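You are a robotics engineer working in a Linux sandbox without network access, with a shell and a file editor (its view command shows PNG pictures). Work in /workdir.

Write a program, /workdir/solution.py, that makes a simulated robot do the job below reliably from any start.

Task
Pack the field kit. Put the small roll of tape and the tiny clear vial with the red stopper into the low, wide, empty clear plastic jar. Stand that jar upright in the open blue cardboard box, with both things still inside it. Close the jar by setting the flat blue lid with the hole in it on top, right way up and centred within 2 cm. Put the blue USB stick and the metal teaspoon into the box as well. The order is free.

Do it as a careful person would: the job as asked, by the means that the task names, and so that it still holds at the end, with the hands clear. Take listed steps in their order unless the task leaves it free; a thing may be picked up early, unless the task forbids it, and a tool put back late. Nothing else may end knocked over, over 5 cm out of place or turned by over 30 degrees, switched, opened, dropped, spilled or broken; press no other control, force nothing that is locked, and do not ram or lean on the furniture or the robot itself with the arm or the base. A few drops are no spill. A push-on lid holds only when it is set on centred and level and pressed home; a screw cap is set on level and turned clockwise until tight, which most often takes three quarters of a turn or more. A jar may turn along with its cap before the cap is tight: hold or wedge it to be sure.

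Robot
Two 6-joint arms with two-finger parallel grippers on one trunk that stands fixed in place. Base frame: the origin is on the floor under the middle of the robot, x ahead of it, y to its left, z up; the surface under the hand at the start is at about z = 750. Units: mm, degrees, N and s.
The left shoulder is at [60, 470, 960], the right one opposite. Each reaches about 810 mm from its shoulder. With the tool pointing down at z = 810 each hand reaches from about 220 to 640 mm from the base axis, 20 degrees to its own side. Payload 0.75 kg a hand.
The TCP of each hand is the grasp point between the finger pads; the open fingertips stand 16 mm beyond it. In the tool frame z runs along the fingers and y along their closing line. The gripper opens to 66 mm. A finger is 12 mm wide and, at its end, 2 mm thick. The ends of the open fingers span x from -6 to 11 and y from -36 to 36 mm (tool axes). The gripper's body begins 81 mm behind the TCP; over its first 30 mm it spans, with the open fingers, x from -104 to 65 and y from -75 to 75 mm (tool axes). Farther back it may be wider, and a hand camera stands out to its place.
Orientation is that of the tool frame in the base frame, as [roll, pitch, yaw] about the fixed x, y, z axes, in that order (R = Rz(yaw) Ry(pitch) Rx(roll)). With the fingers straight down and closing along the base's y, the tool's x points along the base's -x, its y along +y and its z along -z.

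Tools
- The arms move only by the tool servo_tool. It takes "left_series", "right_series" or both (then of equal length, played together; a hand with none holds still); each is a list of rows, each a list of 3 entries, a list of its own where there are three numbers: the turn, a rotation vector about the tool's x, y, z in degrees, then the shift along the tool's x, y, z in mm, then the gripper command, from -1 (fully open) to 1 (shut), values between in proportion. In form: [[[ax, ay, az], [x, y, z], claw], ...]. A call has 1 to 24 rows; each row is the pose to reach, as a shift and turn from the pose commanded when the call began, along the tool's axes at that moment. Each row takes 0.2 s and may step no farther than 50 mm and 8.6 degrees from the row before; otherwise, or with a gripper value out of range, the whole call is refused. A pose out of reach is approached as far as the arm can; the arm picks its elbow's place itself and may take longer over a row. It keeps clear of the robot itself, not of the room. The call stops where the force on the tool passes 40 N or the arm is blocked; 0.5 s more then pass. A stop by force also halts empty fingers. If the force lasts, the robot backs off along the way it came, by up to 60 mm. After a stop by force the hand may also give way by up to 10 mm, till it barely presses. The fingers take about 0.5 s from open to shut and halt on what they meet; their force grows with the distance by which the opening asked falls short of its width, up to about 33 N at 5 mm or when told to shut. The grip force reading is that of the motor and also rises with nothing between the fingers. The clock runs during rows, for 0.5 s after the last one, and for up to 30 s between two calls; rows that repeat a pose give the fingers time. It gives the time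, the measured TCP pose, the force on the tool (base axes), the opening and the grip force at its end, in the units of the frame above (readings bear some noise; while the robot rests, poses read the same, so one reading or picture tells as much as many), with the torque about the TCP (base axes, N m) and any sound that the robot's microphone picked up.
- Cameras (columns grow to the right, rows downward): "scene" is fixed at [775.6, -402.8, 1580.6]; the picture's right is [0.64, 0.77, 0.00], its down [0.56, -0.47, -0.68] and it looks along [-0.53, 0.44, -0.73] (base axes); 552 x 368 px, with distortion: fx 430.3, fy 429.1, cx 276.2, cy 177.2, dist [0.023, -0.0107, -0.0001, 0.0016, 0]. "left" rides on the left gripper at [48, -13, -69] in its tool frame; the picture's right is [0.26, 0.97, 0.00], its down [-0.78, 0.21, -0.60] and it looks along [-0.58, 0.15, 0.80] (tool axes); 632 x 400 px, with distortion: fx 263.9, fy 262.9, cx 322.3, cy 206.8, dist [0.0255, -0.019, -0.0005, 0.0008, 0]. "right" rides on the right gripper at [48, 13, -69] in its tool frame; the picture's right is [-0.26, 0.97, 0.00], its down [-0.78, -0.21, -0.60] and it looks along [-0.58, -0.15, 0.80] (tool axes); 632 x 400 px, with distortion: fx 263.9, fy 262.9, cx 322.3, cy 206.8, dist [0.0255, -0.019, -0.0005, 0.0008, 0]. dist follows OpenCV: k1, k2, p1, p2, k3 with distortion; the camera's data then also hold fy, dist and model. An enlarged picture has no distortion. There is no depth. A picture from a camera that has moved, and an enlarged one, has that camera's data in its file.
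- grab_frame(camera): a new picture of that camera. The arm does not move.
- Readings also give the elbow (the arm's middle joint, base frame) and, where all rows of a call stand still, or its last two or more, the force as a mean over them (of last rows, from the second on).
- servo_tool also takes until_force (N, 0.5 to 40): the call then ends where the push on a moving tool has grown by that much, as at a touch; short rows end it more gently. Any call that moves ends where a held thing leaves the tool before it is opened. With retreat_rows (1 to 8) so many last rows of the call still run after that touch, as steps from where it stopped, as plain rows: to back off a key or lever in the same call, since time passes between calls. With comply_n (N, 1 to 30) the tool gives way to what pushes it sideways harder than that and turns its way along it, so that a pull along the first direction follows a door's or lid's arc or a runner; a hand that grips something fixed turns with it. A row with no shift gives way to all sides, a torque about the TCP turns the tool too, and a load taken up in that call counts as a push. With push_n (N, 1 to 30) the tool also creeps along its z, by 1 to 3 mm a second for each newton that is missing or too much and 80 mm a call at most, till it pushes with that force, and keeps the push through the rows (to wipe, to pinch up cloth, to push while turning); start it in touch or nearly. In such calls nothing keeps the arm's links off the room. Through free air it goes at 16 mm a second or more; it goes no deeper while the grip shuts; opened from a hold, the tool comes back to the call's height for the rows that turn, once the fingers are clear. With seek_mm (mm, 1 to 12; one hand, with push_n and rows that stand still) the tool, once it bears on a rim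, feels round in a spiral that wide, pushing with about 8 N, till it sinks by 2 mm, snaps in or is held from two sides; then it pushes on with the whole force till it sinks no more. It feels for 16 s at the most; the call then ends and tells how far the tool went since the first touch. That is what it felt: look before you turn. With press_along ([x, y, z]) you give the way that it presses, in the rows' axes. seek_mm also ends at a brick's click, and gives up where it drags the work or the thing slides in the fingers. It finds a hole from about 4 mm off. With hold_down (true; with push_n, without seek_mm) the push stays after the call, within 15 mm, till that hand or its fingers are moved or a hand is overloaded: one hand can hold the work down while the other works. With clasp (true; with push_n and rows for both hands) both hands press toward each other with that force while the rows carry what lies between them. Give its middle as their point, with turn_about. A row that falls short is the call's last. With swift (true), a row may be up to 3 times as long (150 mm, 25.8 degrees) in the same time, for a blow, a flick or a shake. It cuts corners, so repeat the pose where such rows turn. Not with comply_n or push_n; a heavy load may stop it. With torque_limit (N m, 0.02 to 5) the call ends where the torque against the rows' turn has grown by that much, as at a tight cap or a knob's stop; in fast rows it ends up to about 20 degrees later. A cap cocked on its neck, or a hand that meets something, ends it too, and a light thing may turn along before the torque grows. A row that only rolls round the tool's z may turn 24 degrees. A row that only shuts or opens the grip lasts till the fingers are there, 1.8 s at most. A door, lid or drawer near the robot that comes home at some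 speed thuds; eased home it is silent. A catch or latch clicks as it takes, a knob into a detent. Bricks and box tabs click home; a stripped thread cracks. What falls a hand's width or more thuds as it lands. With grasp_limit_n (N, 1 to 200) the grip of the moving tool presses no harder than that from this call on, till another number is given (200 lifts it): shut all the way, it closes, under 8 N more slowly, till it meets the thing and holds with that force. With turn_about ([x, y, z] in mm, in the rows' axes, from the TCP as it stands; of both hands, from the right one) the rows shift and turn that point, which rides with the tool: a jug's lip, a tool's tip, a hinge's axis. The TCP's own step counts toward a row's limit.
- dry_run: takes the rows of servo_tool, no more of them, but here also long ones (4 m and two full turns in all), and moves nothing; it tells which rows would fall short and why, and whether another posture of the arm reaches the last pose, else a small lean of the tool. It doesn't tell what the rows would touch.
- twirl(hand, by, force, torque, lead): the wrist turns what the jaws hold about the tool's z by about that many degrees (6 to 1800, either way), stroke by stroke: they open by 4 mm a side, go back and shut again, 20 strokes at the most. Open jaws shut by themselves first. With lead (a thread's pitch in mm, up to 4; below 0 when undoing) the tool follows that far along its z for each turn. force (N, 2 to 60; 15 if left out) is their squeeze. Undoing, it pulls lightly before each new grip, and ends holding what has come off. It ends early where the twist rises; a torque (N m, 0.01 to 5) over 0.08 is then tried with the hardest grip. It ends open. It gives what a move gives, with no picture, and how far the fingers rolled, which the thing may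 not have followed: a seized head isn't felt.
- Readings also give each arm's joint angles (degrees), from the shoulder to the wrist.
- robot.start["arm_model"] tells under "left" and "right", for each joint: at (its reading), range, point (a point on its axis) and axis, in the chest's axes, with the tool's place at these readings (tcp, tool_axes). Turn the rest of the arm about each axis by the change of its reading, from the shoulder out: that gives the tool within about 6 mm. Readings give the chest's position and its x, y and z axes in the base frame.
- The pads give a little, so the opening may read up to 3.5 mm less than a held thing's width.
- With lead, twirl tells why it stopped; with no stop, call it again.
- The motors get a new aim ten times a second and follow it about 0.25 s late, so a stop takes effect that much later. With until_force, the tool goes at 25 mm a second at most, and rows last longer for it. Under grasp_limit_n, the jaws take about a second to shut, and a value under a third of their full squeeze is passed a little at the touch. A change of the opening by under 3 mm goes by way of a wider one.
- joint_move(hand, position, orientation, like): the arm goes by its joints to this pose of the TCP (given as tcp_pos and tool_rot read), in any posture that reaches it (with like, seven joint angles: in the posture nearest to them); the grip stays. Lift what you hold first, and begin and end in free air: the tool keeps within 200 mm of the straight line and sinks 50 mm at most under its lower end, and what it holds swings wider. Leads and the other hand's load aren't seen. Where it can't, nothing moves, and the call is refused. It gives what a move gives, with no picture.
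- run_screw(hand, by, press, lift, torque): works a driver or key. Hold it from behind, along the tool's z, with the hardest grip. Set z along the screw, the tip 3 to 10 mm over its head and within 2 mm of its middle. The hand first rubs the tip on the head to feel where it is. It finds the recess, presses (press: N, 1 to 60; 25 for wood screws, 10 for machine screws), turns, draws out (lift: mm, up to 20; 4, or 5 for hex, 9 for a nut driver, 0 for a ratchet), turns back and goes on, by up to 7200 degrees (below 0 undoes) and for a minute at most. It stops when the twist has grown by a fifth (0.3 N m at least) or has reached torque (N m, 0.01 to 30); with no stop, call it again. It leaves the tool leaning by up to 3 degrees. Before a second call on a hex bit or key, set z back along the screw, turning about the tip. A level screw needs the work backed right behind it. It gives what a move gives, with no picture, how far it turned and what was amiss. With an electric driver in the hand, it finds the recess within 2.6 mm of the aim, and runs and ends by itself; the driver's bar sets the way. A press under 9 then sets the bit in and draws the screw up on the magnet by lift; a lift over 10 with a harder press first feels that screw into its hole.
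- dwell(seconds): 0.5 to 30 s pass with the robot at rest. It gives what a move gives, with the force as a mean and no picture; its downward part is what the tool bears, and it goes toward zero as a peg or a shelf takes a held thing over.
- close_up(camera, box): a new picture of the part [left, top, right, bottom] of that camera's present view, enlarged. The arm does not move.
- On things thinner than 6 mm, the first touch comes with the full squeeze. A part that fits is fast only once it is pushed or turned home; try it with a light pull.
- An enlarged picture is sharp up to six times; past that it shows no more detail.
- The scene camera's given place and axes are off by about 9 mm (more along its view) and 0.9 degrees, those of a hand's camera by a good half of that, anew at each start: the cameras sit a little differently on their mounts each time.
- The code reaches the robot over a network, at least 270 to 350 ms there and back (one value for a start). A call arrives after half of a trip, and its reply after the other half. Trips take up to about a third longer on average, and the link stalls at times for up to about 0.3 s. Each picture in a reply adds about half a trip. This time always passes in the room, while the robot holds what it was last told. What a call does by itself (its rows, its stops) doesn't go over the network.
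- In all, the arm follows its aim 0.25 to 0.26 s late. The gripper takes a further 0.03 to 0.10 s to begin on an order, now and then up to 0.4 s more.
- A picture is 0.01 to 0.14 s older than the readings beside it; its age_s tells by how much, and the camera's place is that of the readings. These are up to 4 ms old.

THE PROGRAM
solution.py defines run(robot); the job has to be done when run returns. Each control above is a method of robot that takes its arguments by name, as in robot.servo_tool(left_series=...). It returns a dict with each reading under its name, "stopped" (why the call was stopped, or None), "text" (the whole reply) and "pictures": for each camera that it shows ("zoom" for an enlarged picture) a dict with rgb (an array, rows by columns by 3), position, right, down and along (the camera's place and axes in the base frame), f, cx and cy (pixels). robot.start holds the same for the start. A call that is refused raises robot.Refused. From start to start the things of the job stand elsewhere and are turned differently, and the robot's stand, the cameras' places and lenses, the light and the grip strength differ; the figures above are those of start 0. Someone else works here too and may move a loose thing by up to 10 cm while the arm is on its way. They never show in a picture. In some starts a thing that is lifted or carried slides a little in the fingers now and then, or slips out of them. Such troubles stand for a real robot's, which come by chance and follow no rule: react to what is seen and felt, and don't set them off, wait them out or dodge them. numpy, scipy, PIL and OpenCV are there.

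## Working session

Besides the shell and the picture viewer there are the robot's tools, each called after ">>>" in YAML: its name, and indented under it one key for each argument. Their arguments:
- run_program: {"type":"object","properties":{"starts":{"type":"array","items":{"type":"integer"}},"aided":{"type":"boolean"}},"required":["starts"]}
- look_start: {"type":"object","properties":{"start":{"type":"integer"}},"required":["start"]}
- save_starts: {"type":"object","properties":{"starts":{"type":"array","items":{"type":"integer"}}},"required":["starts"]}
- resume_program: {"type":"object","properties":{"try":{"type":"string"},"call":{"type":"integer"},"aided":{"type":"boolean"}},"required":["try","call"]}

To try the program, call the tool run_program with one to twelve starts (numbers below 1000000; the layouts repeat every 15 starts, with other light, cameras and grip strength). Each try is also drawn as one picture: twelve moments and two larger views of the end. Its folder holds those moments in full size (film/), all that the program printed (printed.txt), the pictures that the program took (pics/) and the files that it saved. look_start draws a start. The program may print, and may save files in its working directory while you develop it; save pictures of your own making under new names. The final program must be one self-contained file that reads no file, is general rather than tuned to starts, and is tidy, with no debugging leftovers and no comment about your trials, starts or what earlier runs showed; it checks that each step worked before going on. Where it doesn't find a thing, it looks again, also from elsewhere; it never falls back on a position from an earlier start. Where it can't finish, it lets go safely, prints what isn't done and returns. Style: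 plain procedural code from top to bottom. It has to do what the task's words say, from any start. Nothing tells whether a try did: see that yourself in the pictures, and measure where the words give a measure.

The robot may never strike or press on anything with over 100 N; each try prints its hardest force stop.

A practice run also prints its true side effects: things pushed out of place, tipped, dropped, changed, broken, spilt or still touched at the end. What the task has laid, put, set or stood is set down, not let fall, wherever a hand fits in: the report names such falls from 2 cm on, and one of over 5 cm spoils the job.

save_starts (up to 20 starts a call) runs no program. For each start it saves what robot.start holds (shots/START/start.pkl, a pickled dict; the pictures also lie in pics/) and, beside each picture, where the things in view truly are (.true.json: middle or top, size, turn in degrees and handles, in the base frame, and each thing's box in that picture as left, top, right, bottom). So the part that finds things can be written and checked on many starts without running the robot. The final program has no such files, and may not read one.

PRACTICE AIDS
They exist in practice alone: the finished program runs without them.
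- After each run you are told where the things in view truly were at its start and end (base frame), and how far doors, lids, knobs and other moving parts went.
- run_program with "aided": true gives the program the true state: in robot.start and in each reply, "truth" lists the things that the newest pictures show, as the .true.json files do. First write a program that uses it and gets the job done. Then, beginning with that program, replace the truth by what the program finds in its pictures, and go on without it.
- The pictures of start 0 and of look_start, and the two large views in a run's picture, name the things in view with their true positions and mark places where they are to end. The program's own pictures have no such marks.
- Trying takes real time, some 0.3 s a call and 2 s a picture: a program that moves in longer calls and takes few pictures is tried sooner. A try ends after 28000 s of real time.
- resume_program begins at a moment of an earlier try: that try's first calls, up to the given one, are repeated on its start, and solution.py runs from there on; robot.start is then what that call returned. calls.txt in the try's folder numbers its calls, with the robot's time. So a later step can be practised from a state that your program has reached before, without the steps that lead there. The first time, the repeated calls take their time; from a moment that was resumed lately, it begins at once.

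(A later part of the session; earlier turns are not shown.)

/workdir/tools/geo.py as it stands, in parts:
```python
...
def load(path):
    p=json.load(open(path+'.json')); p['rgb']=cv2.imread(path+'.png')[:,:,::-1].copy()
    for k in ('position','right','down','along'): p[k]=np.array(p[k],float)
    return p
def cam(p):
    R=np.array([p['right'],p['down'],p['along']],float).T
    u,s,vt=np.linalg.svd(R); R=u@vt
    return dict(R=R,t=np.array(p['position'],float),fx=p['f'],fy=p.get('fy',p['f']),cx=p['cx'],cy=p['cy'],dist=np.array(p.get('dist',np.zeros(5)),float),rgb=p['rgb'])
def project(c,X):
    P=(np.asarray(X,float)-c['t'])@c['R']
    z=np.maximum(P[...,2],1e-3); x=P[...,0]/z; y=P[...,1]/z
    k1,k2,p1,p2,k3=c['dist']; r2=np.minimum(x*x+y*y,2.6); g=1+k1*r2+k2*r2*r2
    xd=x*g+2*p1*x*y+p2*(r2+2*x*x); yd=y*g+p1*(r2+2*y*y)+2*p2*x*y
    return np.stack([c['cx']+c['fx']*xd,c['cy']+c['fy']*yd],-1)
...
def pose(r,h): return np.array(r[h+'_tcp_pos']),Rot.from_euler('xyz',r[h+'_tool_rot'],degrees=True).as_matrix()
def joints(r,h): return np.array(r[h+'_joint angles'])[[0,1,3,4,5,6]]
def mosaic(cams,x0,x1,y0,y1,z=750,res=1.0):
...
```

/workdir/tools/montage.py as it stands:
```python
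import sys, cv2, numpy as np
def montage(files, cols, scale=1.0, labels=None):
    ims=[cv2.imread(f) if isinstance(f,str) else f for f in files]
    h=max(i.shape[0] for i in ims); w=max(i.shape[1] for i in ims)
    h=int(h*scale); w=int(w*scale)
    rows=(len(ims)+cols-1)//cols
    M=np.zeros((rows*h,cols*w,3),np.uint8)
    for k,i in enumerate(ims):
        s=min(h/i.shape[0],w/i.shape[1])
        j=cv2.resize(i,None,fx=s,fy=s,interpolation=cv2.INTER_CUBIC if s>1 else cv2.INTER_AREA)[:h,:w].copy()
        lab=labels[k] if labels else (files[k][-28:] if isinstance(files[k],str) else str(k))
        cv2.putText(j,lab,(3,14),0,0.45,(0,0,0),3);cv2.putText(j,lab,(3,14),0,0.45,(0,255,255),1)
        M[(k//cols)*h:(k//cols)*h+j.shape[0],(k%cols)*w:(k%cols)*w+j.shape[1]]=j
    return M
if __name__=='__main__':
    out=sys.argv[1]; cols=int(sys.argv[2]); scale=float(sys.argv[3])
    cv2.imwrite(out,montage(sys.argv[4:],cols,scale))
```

View /workdir/view/a.png

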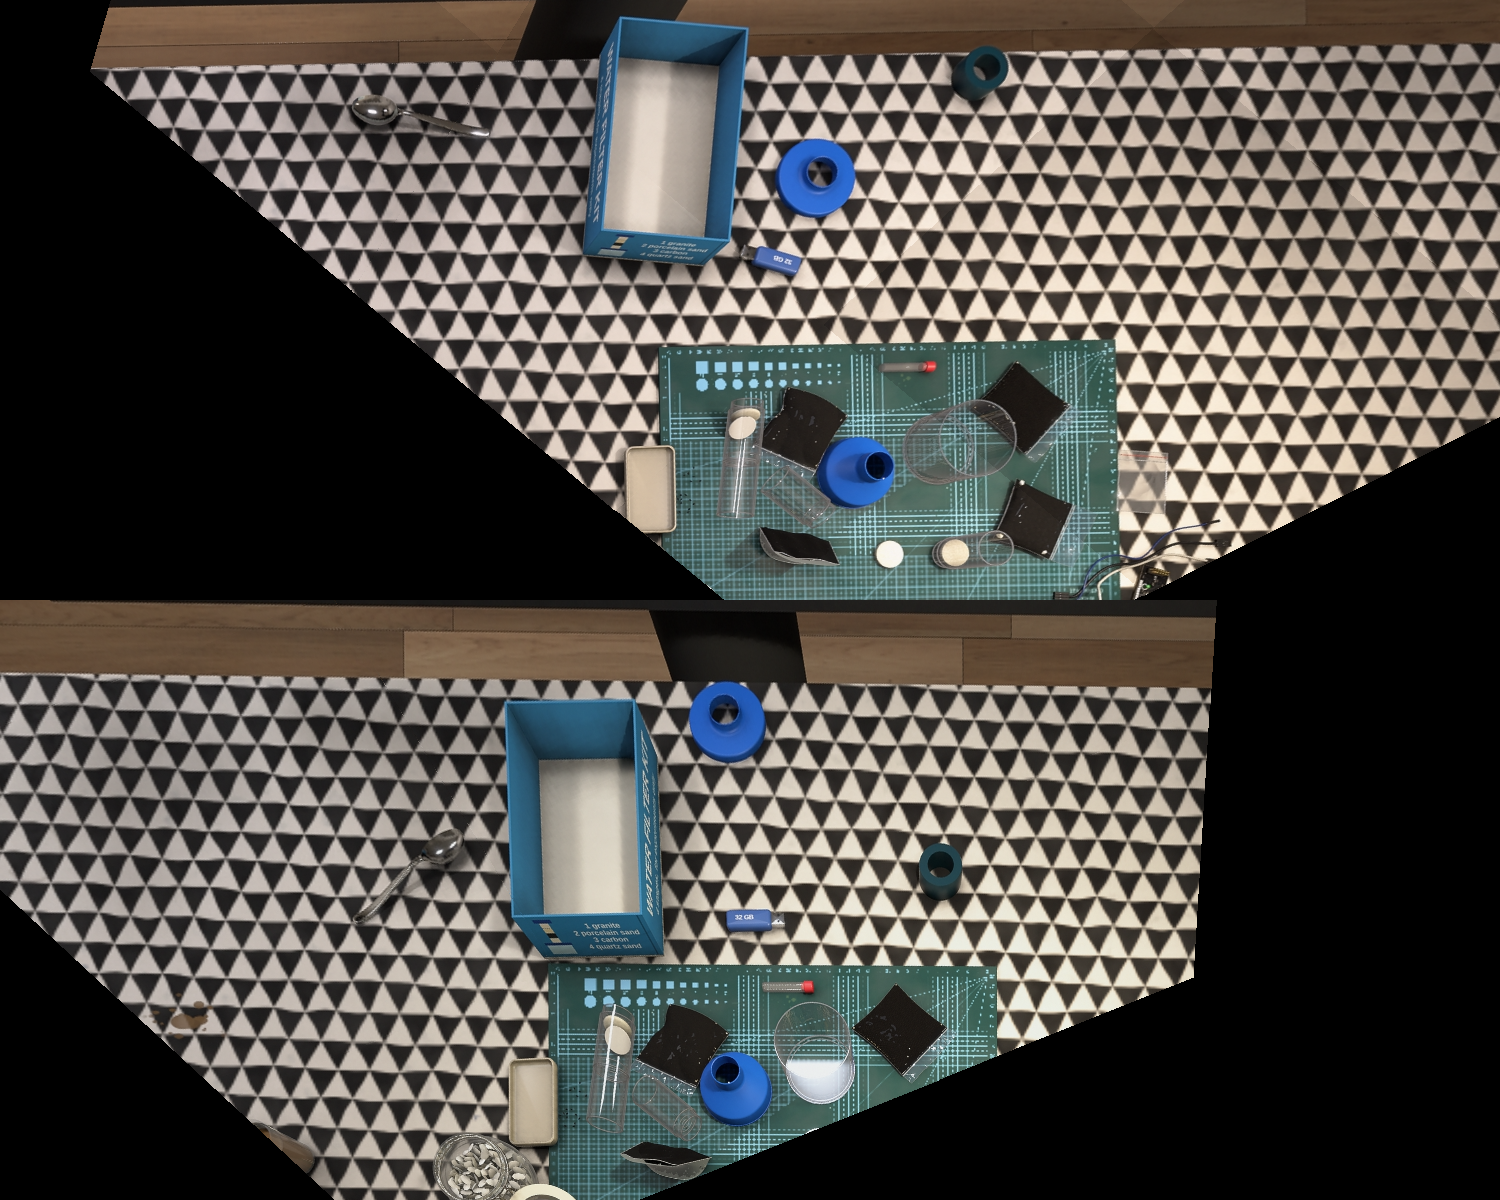

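```bash
cd /workdir; cat > tools/reg.py <<'EOF'
from geo import *
from scipy.spatial import cKDTree
from scipy.optimize import least_squares
def rays(c,uv):
    uv=np.asarray(uv,float); K=np.array([[c['fx'],0,c['cx']],[0,c['fy'],c['cy']],[0,0,1]])
    n=cv2.undistortPoints(uv.reshape(-1,1,2),K,c['dist']).reshape(uv.shape)
    return np.concatenate([n,np.ones(n.shape[:-1]+(1,))],-1)
def drop(R,t,n,z=750):
    d=n@R.T; return t+d*((z-t[2])/np.minimum(d[...,2],-1e-3))[...,None]
def triangles(rgb,ok,x0,y0,res=1.0,dbg=False):
    g=cv2.GaussianBlur(rgb.astype(np.float32).mean(2),(0,0),0.7)
    k=np.ones((25,25),np.uint8)
    hi=cv2.blur(cv2.morphologyEx(g,cv2.MORPH_CLOSE,k),(15,15)); lo=cv2.blur(cv2.morphologyEx(np.where(ok,g,255).astype(np.float32),cv2.MORPH_OPEN,k),(15,15))
    dark=(g<0.55*lo+0.45*hi)|~ok
    dark=cv2.morphologyEx(dark.astype(np.uint8),cv2.MORPH_OPEN,cv2.getStructuringElement(cv2.MORPH_ELLIPSE,(7,7)))
    core=cv2.erode(dark,np.ones((3,3),np.uint8))
    n,lab,st,ce=cv2.connectedComponentsWithStats(core,connectivity=4)
    chroma=(rgb.max(2).astype(np.float32)-rgb.min(2))/np.maximum(hi,20)
    bad=cv2.dilate(((cv2.blur(chroma,(3,3))>0.33)|~ok).astype(np.uint8),np.ones((7,7),np.uint8))
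    touched=np.bincount(lab.ravel(),bad.ravel(),n)>0
    a=st[:,4]; good=(a>110)&(a<380)&(st[:,2]<30)&(st[:,3]<26)&(st[:,2]>12)&(st[:,3]>11)&~touched
    P=np.c_[x0+ce[good,1]*res,y0+ce[good,0]*res]
    if dbg:
        v=rgb.copy(); v[good[lab]]=(255,0,0); return P,v,a[good]
    return P
def handfeat(c,dbg=False):
    h=c['t'][2]-750; r=min(450,3.0*h+40)
    x0,y0=c['t'][0]-r,c['t'][1]-r
    xs=np.arange(x0,x0+2*r); ys=np.arange(y0,y0+2*r); X,Y=np.meshgrid(xs,ys,indexing='ij'); P=np.stack([X,Y,np.full_like(X,750)],-1)
    uv=project(c,P).astype(np.float32); H,W=c['rgb'].shape[:2]
    D=P-c['t']; zc=D@c['R'][:,2]; dist=np.linalg.norm(D,axis=-1)
    ok=(uv[...,0]>=0)&(uv[...,0]<=W-1)&(uv[...,1]>=0)&(uv[...,1]<=H-1)&(zc>0.55*dist)&(zc*zc/h/c['fx']<3.5)
    im=cv2.remap(c['rgb'],uv[...,0],uv[...,1],cv2.INTER_LINEAR); im[~ok]=0
    out=triangles(im,ok,x0,y0,dbg=dbg)
    Q=out[0] if dbg else out
    n=(np.c_[Q,np.full(len(Q),750)]-c['t'])@c['R']; n/=n[:,2:]
    return (n,out[1]) if dbg else n
def step(R,t,n,Q,R0,t0,w):
    # one Gauss-Newton step on plane residuals with a weak prior
    d=n@R.T; s=(750-t[2])/d[:,2]; P=t+d*s[:,None]; e=Q-P[:,:2]
    A=np.zeros((len(n),2,3)); A[:,0,0]=1;A[:,1,1]=1;A[:,:,2]=-d[:,:2]/d[:,2:]
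    v=d*s[:,None]; Jr=np.stack([np.cross(np.eye(3)[k],v) for k in range(3)],-1)
    J=np.concatenate([A,A@Jr],-1)*w[:,None,None]
    Wp=np.diag([1/30,1/30,1/10]+[1/np.radians(5)]*3)
    ep=np.r_[t0-t,Rot.from_matrix(R0@R.T).as_rotvec()]
    JJ=np.vstack([J.reshape(-1,6),Wp]); ee=np.r_[(e*w[:,None]).ravel(),Wp@ep]
    x=np.linalg.lstsq(JJ,ee,rcond=None)[0]
    return Rot.from_rotvec(x[3:]).as_matrix()@R,t+x[:3],np.linalg.inv(JJ.T@JJ)
def register(c,M,tree,search=45):
    n=handfeat(c); R0,t0=c['R'],c['t']
    if len(n)<6: return None
    P=drop(R0,t0,n)[:,:2]
    dens=np.array([np.sum(np.linalg.norm(P-p,axis=1)<70) for p in P]); far=np.linalg.norm(P-t0[:2],axis=1)/(t0[2]-750)
    seed=np.argmax(dens/(1+far)); rad=np.linalg.norm(P-P[seed],axis=1)
    sig=0.25+0.1*(1+far**2)*(t0[2]-750)/c['fx']
    res=[]
    for j in tree.query_ball_point(P[seed],search):
        R,t=R0.copy(),t0+np.r_[M[j]-P[seed],0]
        for lim,gate in ((45,10),(70,8),(100,7),(140,6),(200,5),(300,4),(999,3),(999,2),(999,1.5),(999,1.5)):
            dd,ii=tree.query(drop(R,t,n)[:,:2]); m=(rad<lim)&(dd<gate*1.5)
            w=1/sig/np.sqrt(1+(dd/(gate/3))**2)/(2 if lim<150 else 1)
            R,t,C=step(R,t,n[m],M[ii[m]],R0,t0,w[m])
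        dd,ii=tree.query(drop(R,t,n)[:,:2])
        res.append((np.sum(np.exp(-0.5*(dd/(1.5*sig))**2)),R,t,np.median(dd),ii,dd,C))
    res.sort(key=lambda r:-r[0])
    return n,res
EOF
cat > tools/t1.py <<'EOF'
import sys; sys.path.insert(0,'tools')
from reg import *
np.set_printoptions(precision=1,suppress=True,linewidth=200,floatmode='fixed')
s=int(sys.argv[1])
L=pickle.load(open(f'runs/003_start{s}/log.pkl','rb'))
cams=[cam(list(r['pictures'].values())[0]) for name,tag,kw,cmd,r in L if tag=='map']
im,ok=mosaic(cams,150,900,-750,800)
M,v,a=triangles(im,ok,150,-750,dbg=True); tree=cKDTree(M); print(len(M),np.percentile(a,[5,50,95]))
cv2.imwrite('view/a.png',v[:,:,::-1])
out=[]
for name,tag,kw,cmd,r in L:
    if name in('servo_tool','dwell'): last=r
    if name=='grab_frame' and tag in('pose',):
        h=kw['camera']; c=cam(r['pictures'][h]); p,Rt=pose(last,h)
        o=register(c,M,tree)
        if o is None: print(h,p,'few'); continue
        n,res=o; b=res[0]
        c2=dict(c,R=b[1],t=b[2]); o=register(c2,M,tree); 
        if o: n,res=o; b=res[0]
        dR=b[1]@c['R'].T; ptrue=b[2]+dR@(p-c['t']); rv=Rot.from_matrix(dR).as_rotvec(degrees=True)
        print(h[0],p,'q',joints(last,h),'n',len(n),'sc %.0f %.0f med %.2f %.2f'%(b[0],res[1][0],b[3],res[1][3]),'dp',ptrue-p,'rot',rv,'tool',Rt.T@rv)
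        m=b[5]<1.5
        out.append(dict(h=h,n=n[m],M=M[b[4][m]],R=b[1],t=b[2],c=c,q=joints(last,h),p=p,Rt=Rt,sc=(b[0],res[1][0]),r=last))
pickle.dump((out,cams[0],M),open(f'view/reg{s}.pkl','wb'))
EOF
time python3 tools/t1.py 8; python3 tools/t1.py 0
```

```text
352 [252.6 301.5 350.0]
l [257.3 332.0 897.2] q [ 35.1 -12.2 136.4  -0.1  56.4   0.2] n 107 sc 40 24 med 0.97 1.83 dp [ 14.2 -16.1   0.1] rot [-1.2  0.6  1.1] tool [ 1.3 -0.2 -1.1]
l [259.4 330.7 830.7] q [ 35.0  -1.4 141.7  -0.1  39.9   0.1] n 82 sc 32 21 med 0.83 1.59 dp [ 15.2 -15.0   1.7] rot [-0.8  0.5  1.6] tool [ 1.0 -0.1 -1.6]
l [259.0 330.6 828.8] q [ 35.0  -1.0 141.8   0.2  39.4  59.6] n 117 sc 37 21 med 30.93 2.16 dp [ 13.9 -11.7   2.0] rot [-0.7  0.6  1.9] tool [ 0.4  0.9 -1.9]
l [258.0 331.7 828.2] q [ 35.0  -0.9 141.9  -0.2  39.6 -59.3] n 69 sc 49 23 med 0.36 1.08 dp [ 13.8 -17.1   3.6] rot [-1.1  1.0  1.4] tool [ 0.9 -1.1 -1.4]
l [328.6 202.9 896.8] q [ 44.8  11.5 107.5   0.1  61.5  -0.4] n 80 sc 42 21 med 0.56 1.25 dp [ 13.0 -13.4   3.4] rot [-1.0  1.4  1.1] tool [ 1.8  0.3 -1.0]
l [329.9 201.7 829.3] q [ 44.8  19.0 111.6   0.1  49.7  -0.3] n 56 sc 30 14 med 0.52 1.25 dp [ 13.2 -12.4   4.1] rot [-0.9  1.3  1.4] tool [ 1.5  0.2 -1.4]
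l [326.4 203.8 818.1] q [ 45.0  12.7 127.7  -0.4  21.7   0.3] n 49 sc 27 16 med 0.56 1.04 dp [13.7 -9.4  4.9] rot [-0.7  1.0  1.7] tool [ 0.6  0.2 -2.0]
l [416.3 231.4 825.7] q [33.8 26.7 99.2 -0.1 54.7 -0.3] n 41 sc 15 7 med 1.13 31.07 dp [ 13.1 -11.9   4.1] rot [-1.3  1.4  1.1] tool [ 1.9  0.4 -1.1]
l [417.1 231.5 825.6] q [33.8 26.8 98.9 -0.1 54.9 79.9] n 114 sc 32 17 med 34.36 31.24 dp [ 9.5 -8.4  3.4] rot [-1.4  0.5  1.3] tool [ 0.6  1.4 -1.3]
l [329.2  63.2 873.8] q [56.5 32.4 78.6  0.0 70.0  0.1] n 63 sc 25 16 med 6.87 1.56 dp [ 12.4 -12.8   4.5] rot [-0.5  1.8  1.0] tool [ 1.8  0.6 -1.0]
l [327.8  64.4 860.5] q [56.6 23.3 99.1 -0.1 40.2  0.1] n 36 sc 21 8 med 0.33 1.43 dp [12.8 -9.4  5.9] rot [-0.5  1.7  1.3] tool [ 1.2  0.5 -1.8]
377 [261.6 304.0 348.2]
l [257.5 333.5 897.2] q [ 34.5 -12.1 136.4   0.2  56.6  -0.3] n 105 sc 82 33 med 0.36 1.17 dp [-16.2  -2.9  -2.0] rot [ 1.5 -0.8 -2.1] tool [-1.7  0.2  2.0]
l [260.3 330.6 831.1] q [ 34.7  -1.4 141.6   0.4  39.8  -0.5] n 78 sc 61 26 med 0.28 1.20 dp [-16.8  -3.7  -3.3] rot [ 1.1 -0.5 -2.5] tool [-1.2  0.2  2.5]
l [259.2 330.0 829.2] q [ 35.0  -1.1 141.7   0.1  39.5  60.0] n 80 sc 67 34 med 0.23 0.89 dp [-16.8  -2.6  -3.4] rot [ 1.3 -0.9 -2.3] tool [-0.8 -1.4  2.3]
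l [258.7 330.9 828.2] q [ 35.0  -0.9 141.9   0.1  39.3 -60.2] n 50 sc 31 15 med 0.27 1.18 dp [-18.3  -5.1  -3.4] rot [ 1.4 -0.3 -2.5] tool [-0.2  1.5  2.5]
l [327.4 202.7 895.3] q [ 45.0  11.5 107.8   0.0  61.3  -0.1] n 84 sc 67 28 med 0.26 1.07 dp [-13.6  -4.7  -3.1] rot [ 1.4 -1.1 -1.9] tool [-1.8  0.3  1.9]
l [328.3 201.1 828.6] q [ 45.1  18.9 111.8   0.0  49.5  -0.2] n 52 sc 39 15 med 0.33 1.28 dp [-14.2  -4.7  -4.2] rot [ 1.2 -0.9 -2.3] tool [-1.5  0.3  2.3]
l [326.3 204.1 817.2] q [ 45.0  12.9 127.7  -0.2  21.8   0.4] n 45 sc 32 11 med 0.33 1.26 dp [-15.7  -7.3  -3.9] rot [ 1.3 -1.0 -2.6] tool [-0.8  0.2  3.0]
l [415.7 231.1 826.6] q [33.8 26.5 99.4  0.1 54.7 -0.3] n 32 sc 20 8 med 0.29 1.12 dp [-14.2  -2.2  -3.5] rot [ 1.4 -0.6 -2.2] tool [-1.5  0.3  2.1]
l [416.3 231.9 825.6] q [33.7 26.7 99.2  0.1 54.9 79.6] n 62 sc 47 24 med 0.32 0.90 dp [-14.7  -0.0  -4.0] rot [ 1.6 -1.3 -2.1] tool [-0.2 -2.1  2.1]
l [327.4  63.8 873.0] q [56.7 32.1 79.4 -0.1 69.3  0.4] n 75 sc 51 32 med 0.28 1.22 dp [-11.9  -7.0  -4.6] rot [ 1.3 -1.4 -1.7] tool [-2.0  0.3  1.6]
l [326.7  64.3 859.1] q [56.7 23.4 99.2  0.0 40.2 -0.1] n 27 sc 18 10 med 0.29 1.09 dp [-13.4  -8.9  -3.7] rot [ 1.4 -1.6 -2.1] tool [-1.4  0.3  2.6]
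l [320.2 -56.5 873.7] q [63.7 36.5 74.9  0.2 44.6 -0.1] n 41 sc 34 16 med 0.24 1.12 dp [-11.5 -11.2  -5.5] rot [ 1.4 -2.1 -1.7] tool [-1.6  0.3  2.6]
l [317.8 -93.4 851.2] q [65.4 42.4 70.0  0.0 38.9 -0.1] n 51 sc 40 20 med 0.18 1.08 dp [-11.6 -12.0  -5.6] rot [ 1.4 -2.2 -1.7] tool [-1.4  0.3  2.8]
l [475.3 202.3 849.3] q [32.8 35.7 77.8  0.1 67.9  0.1] n 19 sc 8 4 med 28.14 30.30 dp [-13.0  -1.9  -3.4] rot [ 1.7 -0.6 -1.7] tool [-1.8  0.4  1.7]
l [518.0 200.3 826.7] q [30.5 37.9 79.1  0.0 53.5 29.8] n 7 sc 2 2 med 85.95 33.34 dp [15.9 19.3  6.5] rot [ 2.1 -3.3  1.2] tool [-2.3 -3.4 -0.6]
left [584.4 220.8 851.9] few
l [478.0 202.1 894.1] q [32.7 40.4 61.0 -0.2 89.3  0.1] n 34 sc 20 8 med 0.26 1.51 dp [-13.4  -1.1  -3.0] rot [ 1.7 -0.8 -1.2] tool [-2.0  0.3  0.8]
l [298.4 329.6 910.0] q [ 30.5   6.8 114.4   0.0  80.7   0.0] n 113 sc 85 35 med 0.34 1.07 dp [-16.9  -1.2  -2.9] rot [ 1.3 -0.5 -1.7] tool [-2.0  0.2  1.1]
r [ 255.9 -333.1  897.2] q [ 35.1 -12.4 136.7  -0.1  56.6   0.1] n 151 sc 71 33 med 0.53 2.35 dp [-5.5 -6.8 -1.7] rot [-0.8  1.5  1.6] tool [-0.2  1.7 -1.6]
r [ 260.5 -329.9  820.4] q [ 35.0   0.8 142.0  -0.2  37.4   0.2] n 101 sc 59 28 med 0.29 1.47 dp [-5.8 -6.3 -2.2] rot [-0.9  1.5  1.6] tool [-0.1  1.7 -1.6]
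r [ 259.3 -330.5  819.3] q [ 35.1   1.0 142.2  -0.2  37.2 -59.3] n 51 sc 35 18 med 0.32 1.65 dp [-11.6  -7.9  -2.4] rot [-0.7  1.2  1.5] tool [-1.3  0.6 -1.5]
r [ 259.0 -330.9  818.4] q [ 35.0   1.0 142.4  -0.1  36.9  59.6] n 99 sc 18 10 med 100.10 83.25 dp [ -1.2 -10.5  -2.5] rot [-0.9  1.6  1.5] tool [ 1.5  1.1 -1.5]
r [ 376.6 -252.0  816.4] q [ 34.5  21.3 111.0   0.2  48.4   0.0] n 88 sc 40 22 med 15.77 1.56 dp [-6.3 -3.7 -2.1] rot [-0.8  1.4  1.6] tool [-0.1  1.7 -1.6]
r [ 377.7 -252.3  816.8] q [ 34.5  21.4 110.7  -0.2  48.7  80.2] n 110 sc 20 9 med 113.14 91.77 dp [ -1.6 -10.4  -2.5] rot [-0.8  1.6  1.5] tool [ 1.7  0.5 -1.5]
r [ 329.4 -104.0  875.3] q [53.6 26.2 89.0  0.0 65.7  0.1] n 62 sc 46 20 med 0.27 1.17 dp [-10.4  -4.6  -0.4] rot [-1.1  1.2  1.6] tool [-0.3  1.6 -1.6]
r [328.9  -6.1 872.1] q [59.9 32.6 79.9  0.0 53.9  0.0] n 51 sc 36 15 med 0.33 1.39 dp [-12.6  -3.3  -0.5] rot [-1.3  0.7  1.5] tool [-0.3  1.4 -1.4]
r [ 377.4 -250.6  884.6] q [34.7 27.2 88.4  0.0 86.3  0.0] n 114 sc 53 20 med 0.53 2.04 dp [-7.4 -4.4 -1.2] rot [-0.7  1.5  1.6] tool [ 0.3  1.7 -1.6]Traceback (most recent call last):
  File "/workdir/tools/t1.py", line 17, in <module>
    n,res=o; b=res[0]
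               ~~~^^^
IndexError: list index out of range

real	0m7.733s
user	0m6.606s
sys	0m1.349s
```

```bash
cd /workdir; python3 - <<'EOF'
import re
s=open('tools/reg.py').read()
s=s.replace("""    dens=np.array([np.sum(np.linalg.norm(P-p,axis=1)<70) for p in P]); far""","""    near=tree.query(P)[0]<22
    if near.sum()<6: return None
    dens=near*np.array([np.sum(near&(np.linalg.norm(P-p,axis=1)<70)) for p in P]); far""")
open('tools/reg.py','w').write(s)
EOF
python3 tools/t1.py 8 | tail -16
cat > tools/t2.py <<'EOF'
import sys; sys.path.insert(0,'tools')
from reg import *
np.set_printoptions(precision=1,suppress=True,linewidth=200,floatmode='fixed')
s=int(sys.argv[1])
out,sc,M=pickle.load(open(f'view/reg{s}.pkl','rb'))
out=[o for o in out if o['sc'][0]>1.4*o['sc'][1] and o['sc'][0]>12]
def sray(P): 
    n=(np.c_[P,np.full(len(P),750)]-sc['t'])@sc['R']; return n/n[:,2:]
for o in out: o['ns']=sray(o['M'])
def un(x):
    Rs=Rot.from_rotvec([x[0],x[1],0]).as_matrix()@sc['R']; ts=sc['t']
    return Rs,ts,[(Rot.from_rotvec(x[2+6*i:5+6*i]).as_matrix()@o['R'],o['t']+x[5+6*i:8+6*i]*100) for i,o in enumerate(out)]
def f(x):
    Rs,ts,H=un(x); e=[]
    for o,(R,t) in zip(out,H):
        P=drop(R,t,o['n']); far=np.linalg.norm(P[:,:2]-t[:2],axis=1)/(t[2]-750); sig=0.2+0.1*(1+far**2)*(t[2]-750)/264
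        e.append(((P-drop(Rs,ts,o['ns']))[:,:2]/sig[:,None]).ravel())
    return np.concatenate(e)
x0=np.zeros(2+6*len(out)); print('before',np.median(abs(f(x0))))
r=least_squares(f,x0,loss='soft_l1'); print('after',np.median(abs(f(r.x))),'tilt',np.degrees(r.x[:2]).round(3).tolist())
Rs,ts,H=un(r.x)
M2=drop(Rs,ts,sray(M))[:,:2]
for nm,MM in (('raw',M),('adj',M2)):
    T=cKDTree(MM); pr=T.query_pairs(36,output_type='ndarray'); d=MM[pr[:,1]]-MM[pr[:,0]]
    row=abs(d[:,0])<10; d1=d[row]*np.sign(d[row,1])[:,None]; d2=d[~row]*np.sign(d[~row,0])[:,None]
    print(nm,'row step',d1.mean(0).round(3).tolist(),d1.std(0),'next row',d2[d2[:,1]>0].mean(0).round(3).tolist(),d2[d2[:,1]<0].mean(0).round(3).tolist(),d2.std(0))
for o,(R,t) in zip(out,H):
    o['R'],o['t']=R,t; c=o['c']
    dR=R@c['R'].T; ptrue=t+dR@(o['p']-c['t']); rv=Rot.from_matrix(dR).as_rotvec(degrees=True)
    print(o['h'][0],o['p'],'q',o['q'],'dp',ptrue-o['p'],'rot',rv)
pickle.dump((out,dict(sc,R=Rs,t=ts),M2),open(f'view/ba{s}.pkl','wb'))
EOF
python3 tools/t2.py 0; python3 tools/t2.py 8
```

```text
l [318.6 -55.0 871.4] q [63.7 36.5 75.3  0.1 44.5 -0.2] n 26 sc 15 7 med 0.49 9.03 dp [11.6 -6.7  7.3] rot [-0.8  1.9  0.7] tool [ 1.6  0.1 -1.5]
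l [319.3 -95.7 850.8] q [65.4 43.1 68.8 -0.2 39.5  0.0] n 19 sc 14 8 med 0.42 0.92 dp [11.8 -8.2  5.3] rot [-0.9  1.7  0.8] tool [ 1.3 -0.1 -1.7]
l [476.6 201.0 853.9] q [32.9 35.3 77.6  0.0 67.9 -0.1] n 25 sc 13 5 med 0.39 2.26 dp [ 11.3 -10.8   4.0] rot [-1.9  0.8  0.7] tool [ 2.0 -0.4 -0.7]
left [517.9 200.2 827.3] few
left [584.6 221.9 852.2] few
l [478.1 202.6 893.6] q [32.6 40.3 61.3 -0.1 89.1 -0.1] n 53 sc 25 10 med 0.59 2.45 dp [ 11.2 -10.7   3.5] rot [-2.2  0.7  0.4] tool [ 2.2 -0.6  0.0]
l [298.8 330.5 912.2] q [ 30.4   6.4 114.4  -0.1  80.8   0.0] n 120 sc 35 22 med 1.23 2.29 dp [ 14.0 -16.6  -1.6] rot [-1.5  0.5  1.1] tool [ 1.8 -0.3 -0.5]
r [ 256.5 -332.2  897.9] q [ 35.1 -12.2 136.3  -0.1  56.8   0.5] n 151 sc 37 31 med 1.53 1.80 dp [  7.8 -26.1   1.2] rot [-3.2  1.4 -2.8] tool [1.8 3.0 2.9]
r [ 259.6 -330.0  819.9] q [ 35.1   0.8 142.1  -0.1  37.4   0.3] n 86 sc 35 22 med 0.96 1.46 dp [  6.6 -25.3  -1.4] rot [-2.6  1.4 -2.0] tool [1.4 2.7 2.0]
r [ 259.6 -330.5  819.2] q [ 35.0   0.9 142.3  -0.1  37.0 -59.6] n 46 sc 18 14 med 0.82 1.35 dp [ 12.4 -22.3  -4.3] rot [-1.9  1.1 -2.3] tool [-1.2  1.8  2.3]
r [ 258.6 -330.8  818.8] q [ 35.1   1.0 142.3  -0.2  37.1  59.9] n 87 sc 45 31 med 0.84 1.32 dp [  2.5 -20.7  -2.2] rot [-3.4  1.5 -2.5] tool [ 3.7 -0.0  2.5]
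r [ 376.5 -252.5  816.7] q [ 34.5  21.2 111.1   0.0  48.3   0.3] n 66 sc 32 18 med 0.74 1.41 dp [  6.3 -23.2  -1.6] rot [-3.0  1.2 -2.2] tool [1.8 2.7 2.3]
r [ 378.0 -251.6  816.6] q [ 34.5  21.5 110.6  -0.1  48.5  79.9] n 92 sc 50 33 med 0.74 1.22 dp [  2.4 -18.4  -4.3] rot [-4.0  1.3 -2.7] tool [ 3.7 -1.9  2.8]
r [ 329.3 -103.6  874.7] q [53.6 26.3 89.0  0.1 65.5 -0.1] n 68 sc 32 18 med 0.90 1.53 dp [ 13.5 -23.8  -4.1] rot [-3.4 -0.5 -3.4] tool [2.4 2.4 3.4]
r [327.8  -3.9 873.2] q [60.1 32.6 79.6 -0.1 53.8  0.1] n 48 sc 32 15 med 0.37 1.29 dp [ 15.8 -21.2  -9.4] rot [-2.6 -0.3 -3.4] tool [2.3 2.1 3.0]
r [ 376.8 -250.4  885.2] q [34.7 27.2 88.3  0.1 86.6  0.1] n 133 sc 44 27 med 1.11 2.07 dp [  9.1 -22.9   3.9] rot [-5.3  0.3 -3.0] tool [2.7 3.2 4.3]
before 0.3463029391350309
after 0.29064875003175294 tilt [-0.117, 0.219]
raw row step [0.543, 31.589] [1.1 0.6] next row [29.549, 16.383] [29.011, -15.286] [ 1.4 15.9]
adj row step [0.574, 31.537] [1.1 0.6] next row [29.627, 16.261] [29.048, -15.354] [ 1.4 15.8]
l [257.5 333.5 897.2] q [ 34.5 -12.1 136.4   0.2  56.6  -0.3] dp [-19.6  -4.1  -2.5] rot [ 1.5 -0.9 -2.2]
l [260.3 330.6 831.1] q [ 34.7  -1.4 141.6   0.4  39.8  -0.5] dp [-20.1  -5.1  -3.6] rot [ 1.1 -0.6 -2.6]
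l [259.2 330.0 829.2] q [ 35.0  -1.1 141.7   0.1  39.5  60.0] dp [-20.4  -3.7  -3.3] rot [ 1.1 -1.0 -2.5]
l [258.7 330.9 828.2] q [ 35.0  -0.9 141.9   0.1  39.3 -60.2] dp [-21.9  -6.4  -3.5] rot [ 1.5 -0.4 -2.6]
l [327.4 202.7 895.3] q [ 45.0  11.5 107.8   0.0  61.3  -0.1] dp [-17.0  -6.1  -3.4] rot [ 1.4 -1.2 -2.0]
l [328.3 201.1 828.6] q [ 45.1  18.9 111.8   0.0  49.5  -0.2] dp [-17.6  -6.2  -4.3] rot [ 1.3 -1.0 -2.3]
l [326.3 204.1 817.2] q [ 45.0  12.9 127.7  -0.2  21.8   0.4] dp [-19.2  -8.6  -4.0] rot [ 1.3 -1.1 -2.7]
l [415.7 231.1 826.6] q [33.8 26.5 99.4  0.1 54.7 -0.3] dp [-17.5  -3.8  -3.7] rot [ 1.4 -0.7 -2.2]
l [416.3 231.9 825.6] q [33.7 26.7 99.2  0.1 54.9 79.6] dp [-17.9  -1.6  -3.9] rot [ 1.5 -1.3 -2.2]
l [327.4  63.8 873.0] q [56.7 32.1 79.4 -0.1 69.3  0.4] dp [-15.3  -8.4  -4.8] rot [ 1.3 -1.5 -1.7]
l [326.7  64.3 859.1] q [56.7 23.4 99.2  0.0 40.2 -0.1] dp [-16.8 -10.2  -4.0] rot [ 1.4 -1.6 -2.1]
l [320.2 -56.5 873.7] q [63.7 36.5 74.9  0.2 44.6 -0.1] dp [-15.3 -12.3  -5.1] rot [ 1.4 -2.1 -1.8]
l [317.8 -93.4 851.2] q [65.4 42.4 70.0  0.0 38.9 -0.1] dp [-15.5 -13.0  -5.3] rot [ 1.4 -2.2 -1.8]
l [478.0 202.1 894.1] q [32.7 40.4 61.0 -0.2 89.3  0.1] dp [-17.0  -2.5  -3.2] rot [ 1.6 -0.9 -1.3]
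l [298.4 329.6 910.0] q [ 30.5   6.8 114.4   0.0  80.7   0.0] dp [-20.1  -2.3  -2.8] rot [ 1.2 -0.5 -1.8]
r [ 255.9 -333.1  897.2] q [ 35.1 -12.4 136.7  -0.1  56.6   0.1] dp [-10.0  -8.1  -1.1] rot [-0.9  1.4  1.5]
r [ 260.5 -329.9  820.4] q [ 35.0   0.8 142.0  -0.2  37.4   0.2] dp [-10.2  -7.7  -1.9] rot [-0.9  1.5  1.5]
r [ 259.3 -330.5  819.3] q [ 35.1   1.0 142.2  -0.2  37.2 -59.3] dp [-16.0  -9.5  -2.0] rot [-0.8  1.2  1.4]
r [ 259.0 -330.9  818.4] q [ 35.0   1.0 142.4  -0.1  36.9  59.6] dp [ -5.7 -12.0  -2.1] rot [-0.8  1.6  1.5]
r [ 376.6 -252.0  816.4] q [ 34.5  21.3 111.0   0.2  48.4   0.0] dp [-10.2  -5.1  -1.8] rot [-0.9  1.4  1.5]
r [ 377.7 -252.3  816.8] q [ 34.5  21.4 110.7  -0.2  48.7  80.2] dp [ -5.4 -11.7  -2.0] rot [-0.7  1.6  1.5]
r [ 329.4 -104.0  875.3] q [53.6 26.2 89.0  0.0 65.7  0.1] dp [-14.2  -5.8  -0.4] rot [-1.2  1.1  1.5]
r [328.9  -6.1 872.1] q [59.9 32.6 79.9  0.0 53.9  0.0] dp [-16.1  -4.5  -0.3] rot [-1.3  0.7  1.4]
r [ 377.4 -250.6  884.6] q [34.7 27.2 88.4  0.0 86.3  0.0] dp [-11.2  -5.9  -0.8] rot [-0.8  1.5  1.5]
before 0.7349793565442095
after 0.28403400573507476 tilt [0.796, -0.009]
raw row step [1.377, 31.303] [1.1 0.8] next row [29.671, 15.74] [28.293, -15.551] [ 1.4 15.7]
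adj row step [0.989, 30.782] [1.1 0.6] next row [29.219, 15.527] [28.239, -15.296] [ 1.5 15.4]
l [257.3 332.0 897.2] q [ 35.1 -12.2 136.4  -0.1  56.4   0.2] dp [13.3 -6.7  1.4] rot [-1.4  0.8  1.7]
l [259.4 330.7 830.7] q [ 35.0  -1.4 141.7  -0.1  39.9   0.1] dp [13.9 -5.7  2.5] rot [-1.0  0.6  2.1]
l [259.0 330.6 828.8] q [ 35.0  -1.0 141.8   0.2  39.4  59.6] dp [12.5 -2.5  2.7] rot [-1.0  0.7  2.1]
l [258.0 331.7 828.2] q [ 35.0  -0.9 141.9  -0.2  39.6 -59.3] dp [12.5 -8.8  2.8] rot [-1.1  0.7  2.1]
l [328.6 202.9 896.8] q [ 44.8  11.5 107.5   0.1  61.5  -0.4] dp [13.5 -4.1  2.2] rot [-1.3  1.2  1.5]
l [329.9 201.7 829.3] q [ 44.8  19.0 111.6   0.1  49.7  -0.3] dp [14.0 -3.3  3.2] rot [-1.1  1.0  1.9]
l [326.4 203.8 818.1] q [ 45.0  12.7 127.7  -0.4  21.7   0.3] dp [14.8 -0.6  3.9] rot [-0.8  0.8  2.1]
l [416.3 231.4 825.7] q [33.8 26.7 99.2 -0.1 54.7 -0.3] dp [12.9 -2.8  3.4] rot [-1.4  0.9  1.6]
l [417.1 231.5 825.6] q [33.8 26.8 98.9 -0.1 54.9 79.9] dp [10.1  0.6  3.2] rot [-1.3  0.9  1.7]
l [329.2  63.2 873.8] q [56.5 32.4 78.6  0.0 70.0  0.1] dp [14.5 -2.4  2.7] rot [-1.0  1.4  1.3]
l [327.8  64.4 860.5] q [56.6 23.3 99.1 -0.1 40.2  0.1] dp [15.4  0.1  3.5] rot [-0.8  1.2  1.7]
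l [318.6 -55.0 871.4] q [63.7 36.5 75.3  0.1 44.5 -0.2] dp [16.4  1.9  3.8] rot [-0.7  1.4  1.4]
l [319.3 -95.7 850.8] q [65.4 43.1 68.8 -0.2 39.5  0.0] dp [16.4  2.2  3.4] rot [-0.8  1.3  1.6]
l [476.6 201.0 853.9] q [32.9 35.3 77.6  0.0 67.9 -0.1] dp [12.5 -2.2  3.1] rot [-1.6  1.0  1.3]
l [478.1 202.6 893.6] q [32.6 40.3 61.3 -0.1 89.1 -0.1] dp [12.7 -2.4  2.2] rot [-1.8  1.0  1.0]
l [298.8 330.5 912.2] q [ 30.4   6.4 114.4  -0.1  80.8   0.0] dp [14.0 -7.4  0.7] rot [-1.6  1.0  1.6]
r [ 259.6 -330.0  819.9] q [ 35.1   0.8 142.1  -0.1  37.4   0.3] dp [17.1 -8.3 -5.2] rot [-3.0  1.0 -1.9]
r [ 258.6 -330.8  818.8] q [ 35.1   1.0 142.3  -0.2  37.1  59.9] dp [12.7 -5.8 -5.4] rot [-3.3  1.2 -2.0]
r [ 376.5 -252.5  816.7] q [ 34.5  21.2 111.1   0.0  48.3   0.3] dp [14.6 -8.2 -5.1] rot [-3.3  0.8 -2.2]
r [ 378.0 -251.6  816.6] q [ 34.5  21.5 110.6  -0.1  48.5  79.9] dp [ 9.2 -4.4 -5.6] rot [-3.6  1.1 -2.3]
r [ 329.3 -103.6  874.7] q [53.6 26.3 89.0  0.1 65.5 -0.1] dp [ 19.1 -11.8  -6.0] rot [-3.5 -0.6 -2.9]
r [327.8  -3.9 873.2] q [60.1 32.6 79.6 -0.1 53.8  0.1] dp [ 19.8 -11.4  -9.2] rot [-2.7  0.1 -2.9]
r [ 376.8 -250.4  885.2] q [34.7 27.2 88.3  0.1 86.6  0.1] dp [15.0 -9.6 -1.6] rot [-5.1 -0.4 -2.4]
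```

```bash
cd /workdir; python3 - <<'EOF'
import sys; sys.path.insert(0,'tools')
from geo import *
from montage import montage
ims=[];lab=[]
for s in (0,8):
    L=pickle.load(open(f'runs/003_start{s}/log.pkl','rb'))
    for h in ('left','right'):
        P=[r['pictures'][h]['rgb'] for name,tag,kw,cmd,r in L if tag=='pose' and name=='grab_frame' and kw['camera']==h]
        ims.append(np.clip(np.percentile(P,90,axis=0)*1.6,0,255).astype(np.uint8)[:,:,::-1]); lab.append(f'{s} {h} max')
L=pickle.load(open(f'runs/003_start0/log.pkl','rb'))
for name,tag,kw,cmd,r in L:
    if name=='servo_tool': last=r
    if tag=='grip' and name=='grab_frame' and kw['camera']=='left' and len(ims)<6:
        ims.append(np.clip(r['pictures']['left']['rgb']*1.6,0,255).astype(np.uint8)[:,:,::-1]); lab.append(str(last['left_grip_width']))
cv2.imwrite('view/a.png',montage(ims,2,1.2,lab))
EOF
```

```text
(no output)
```

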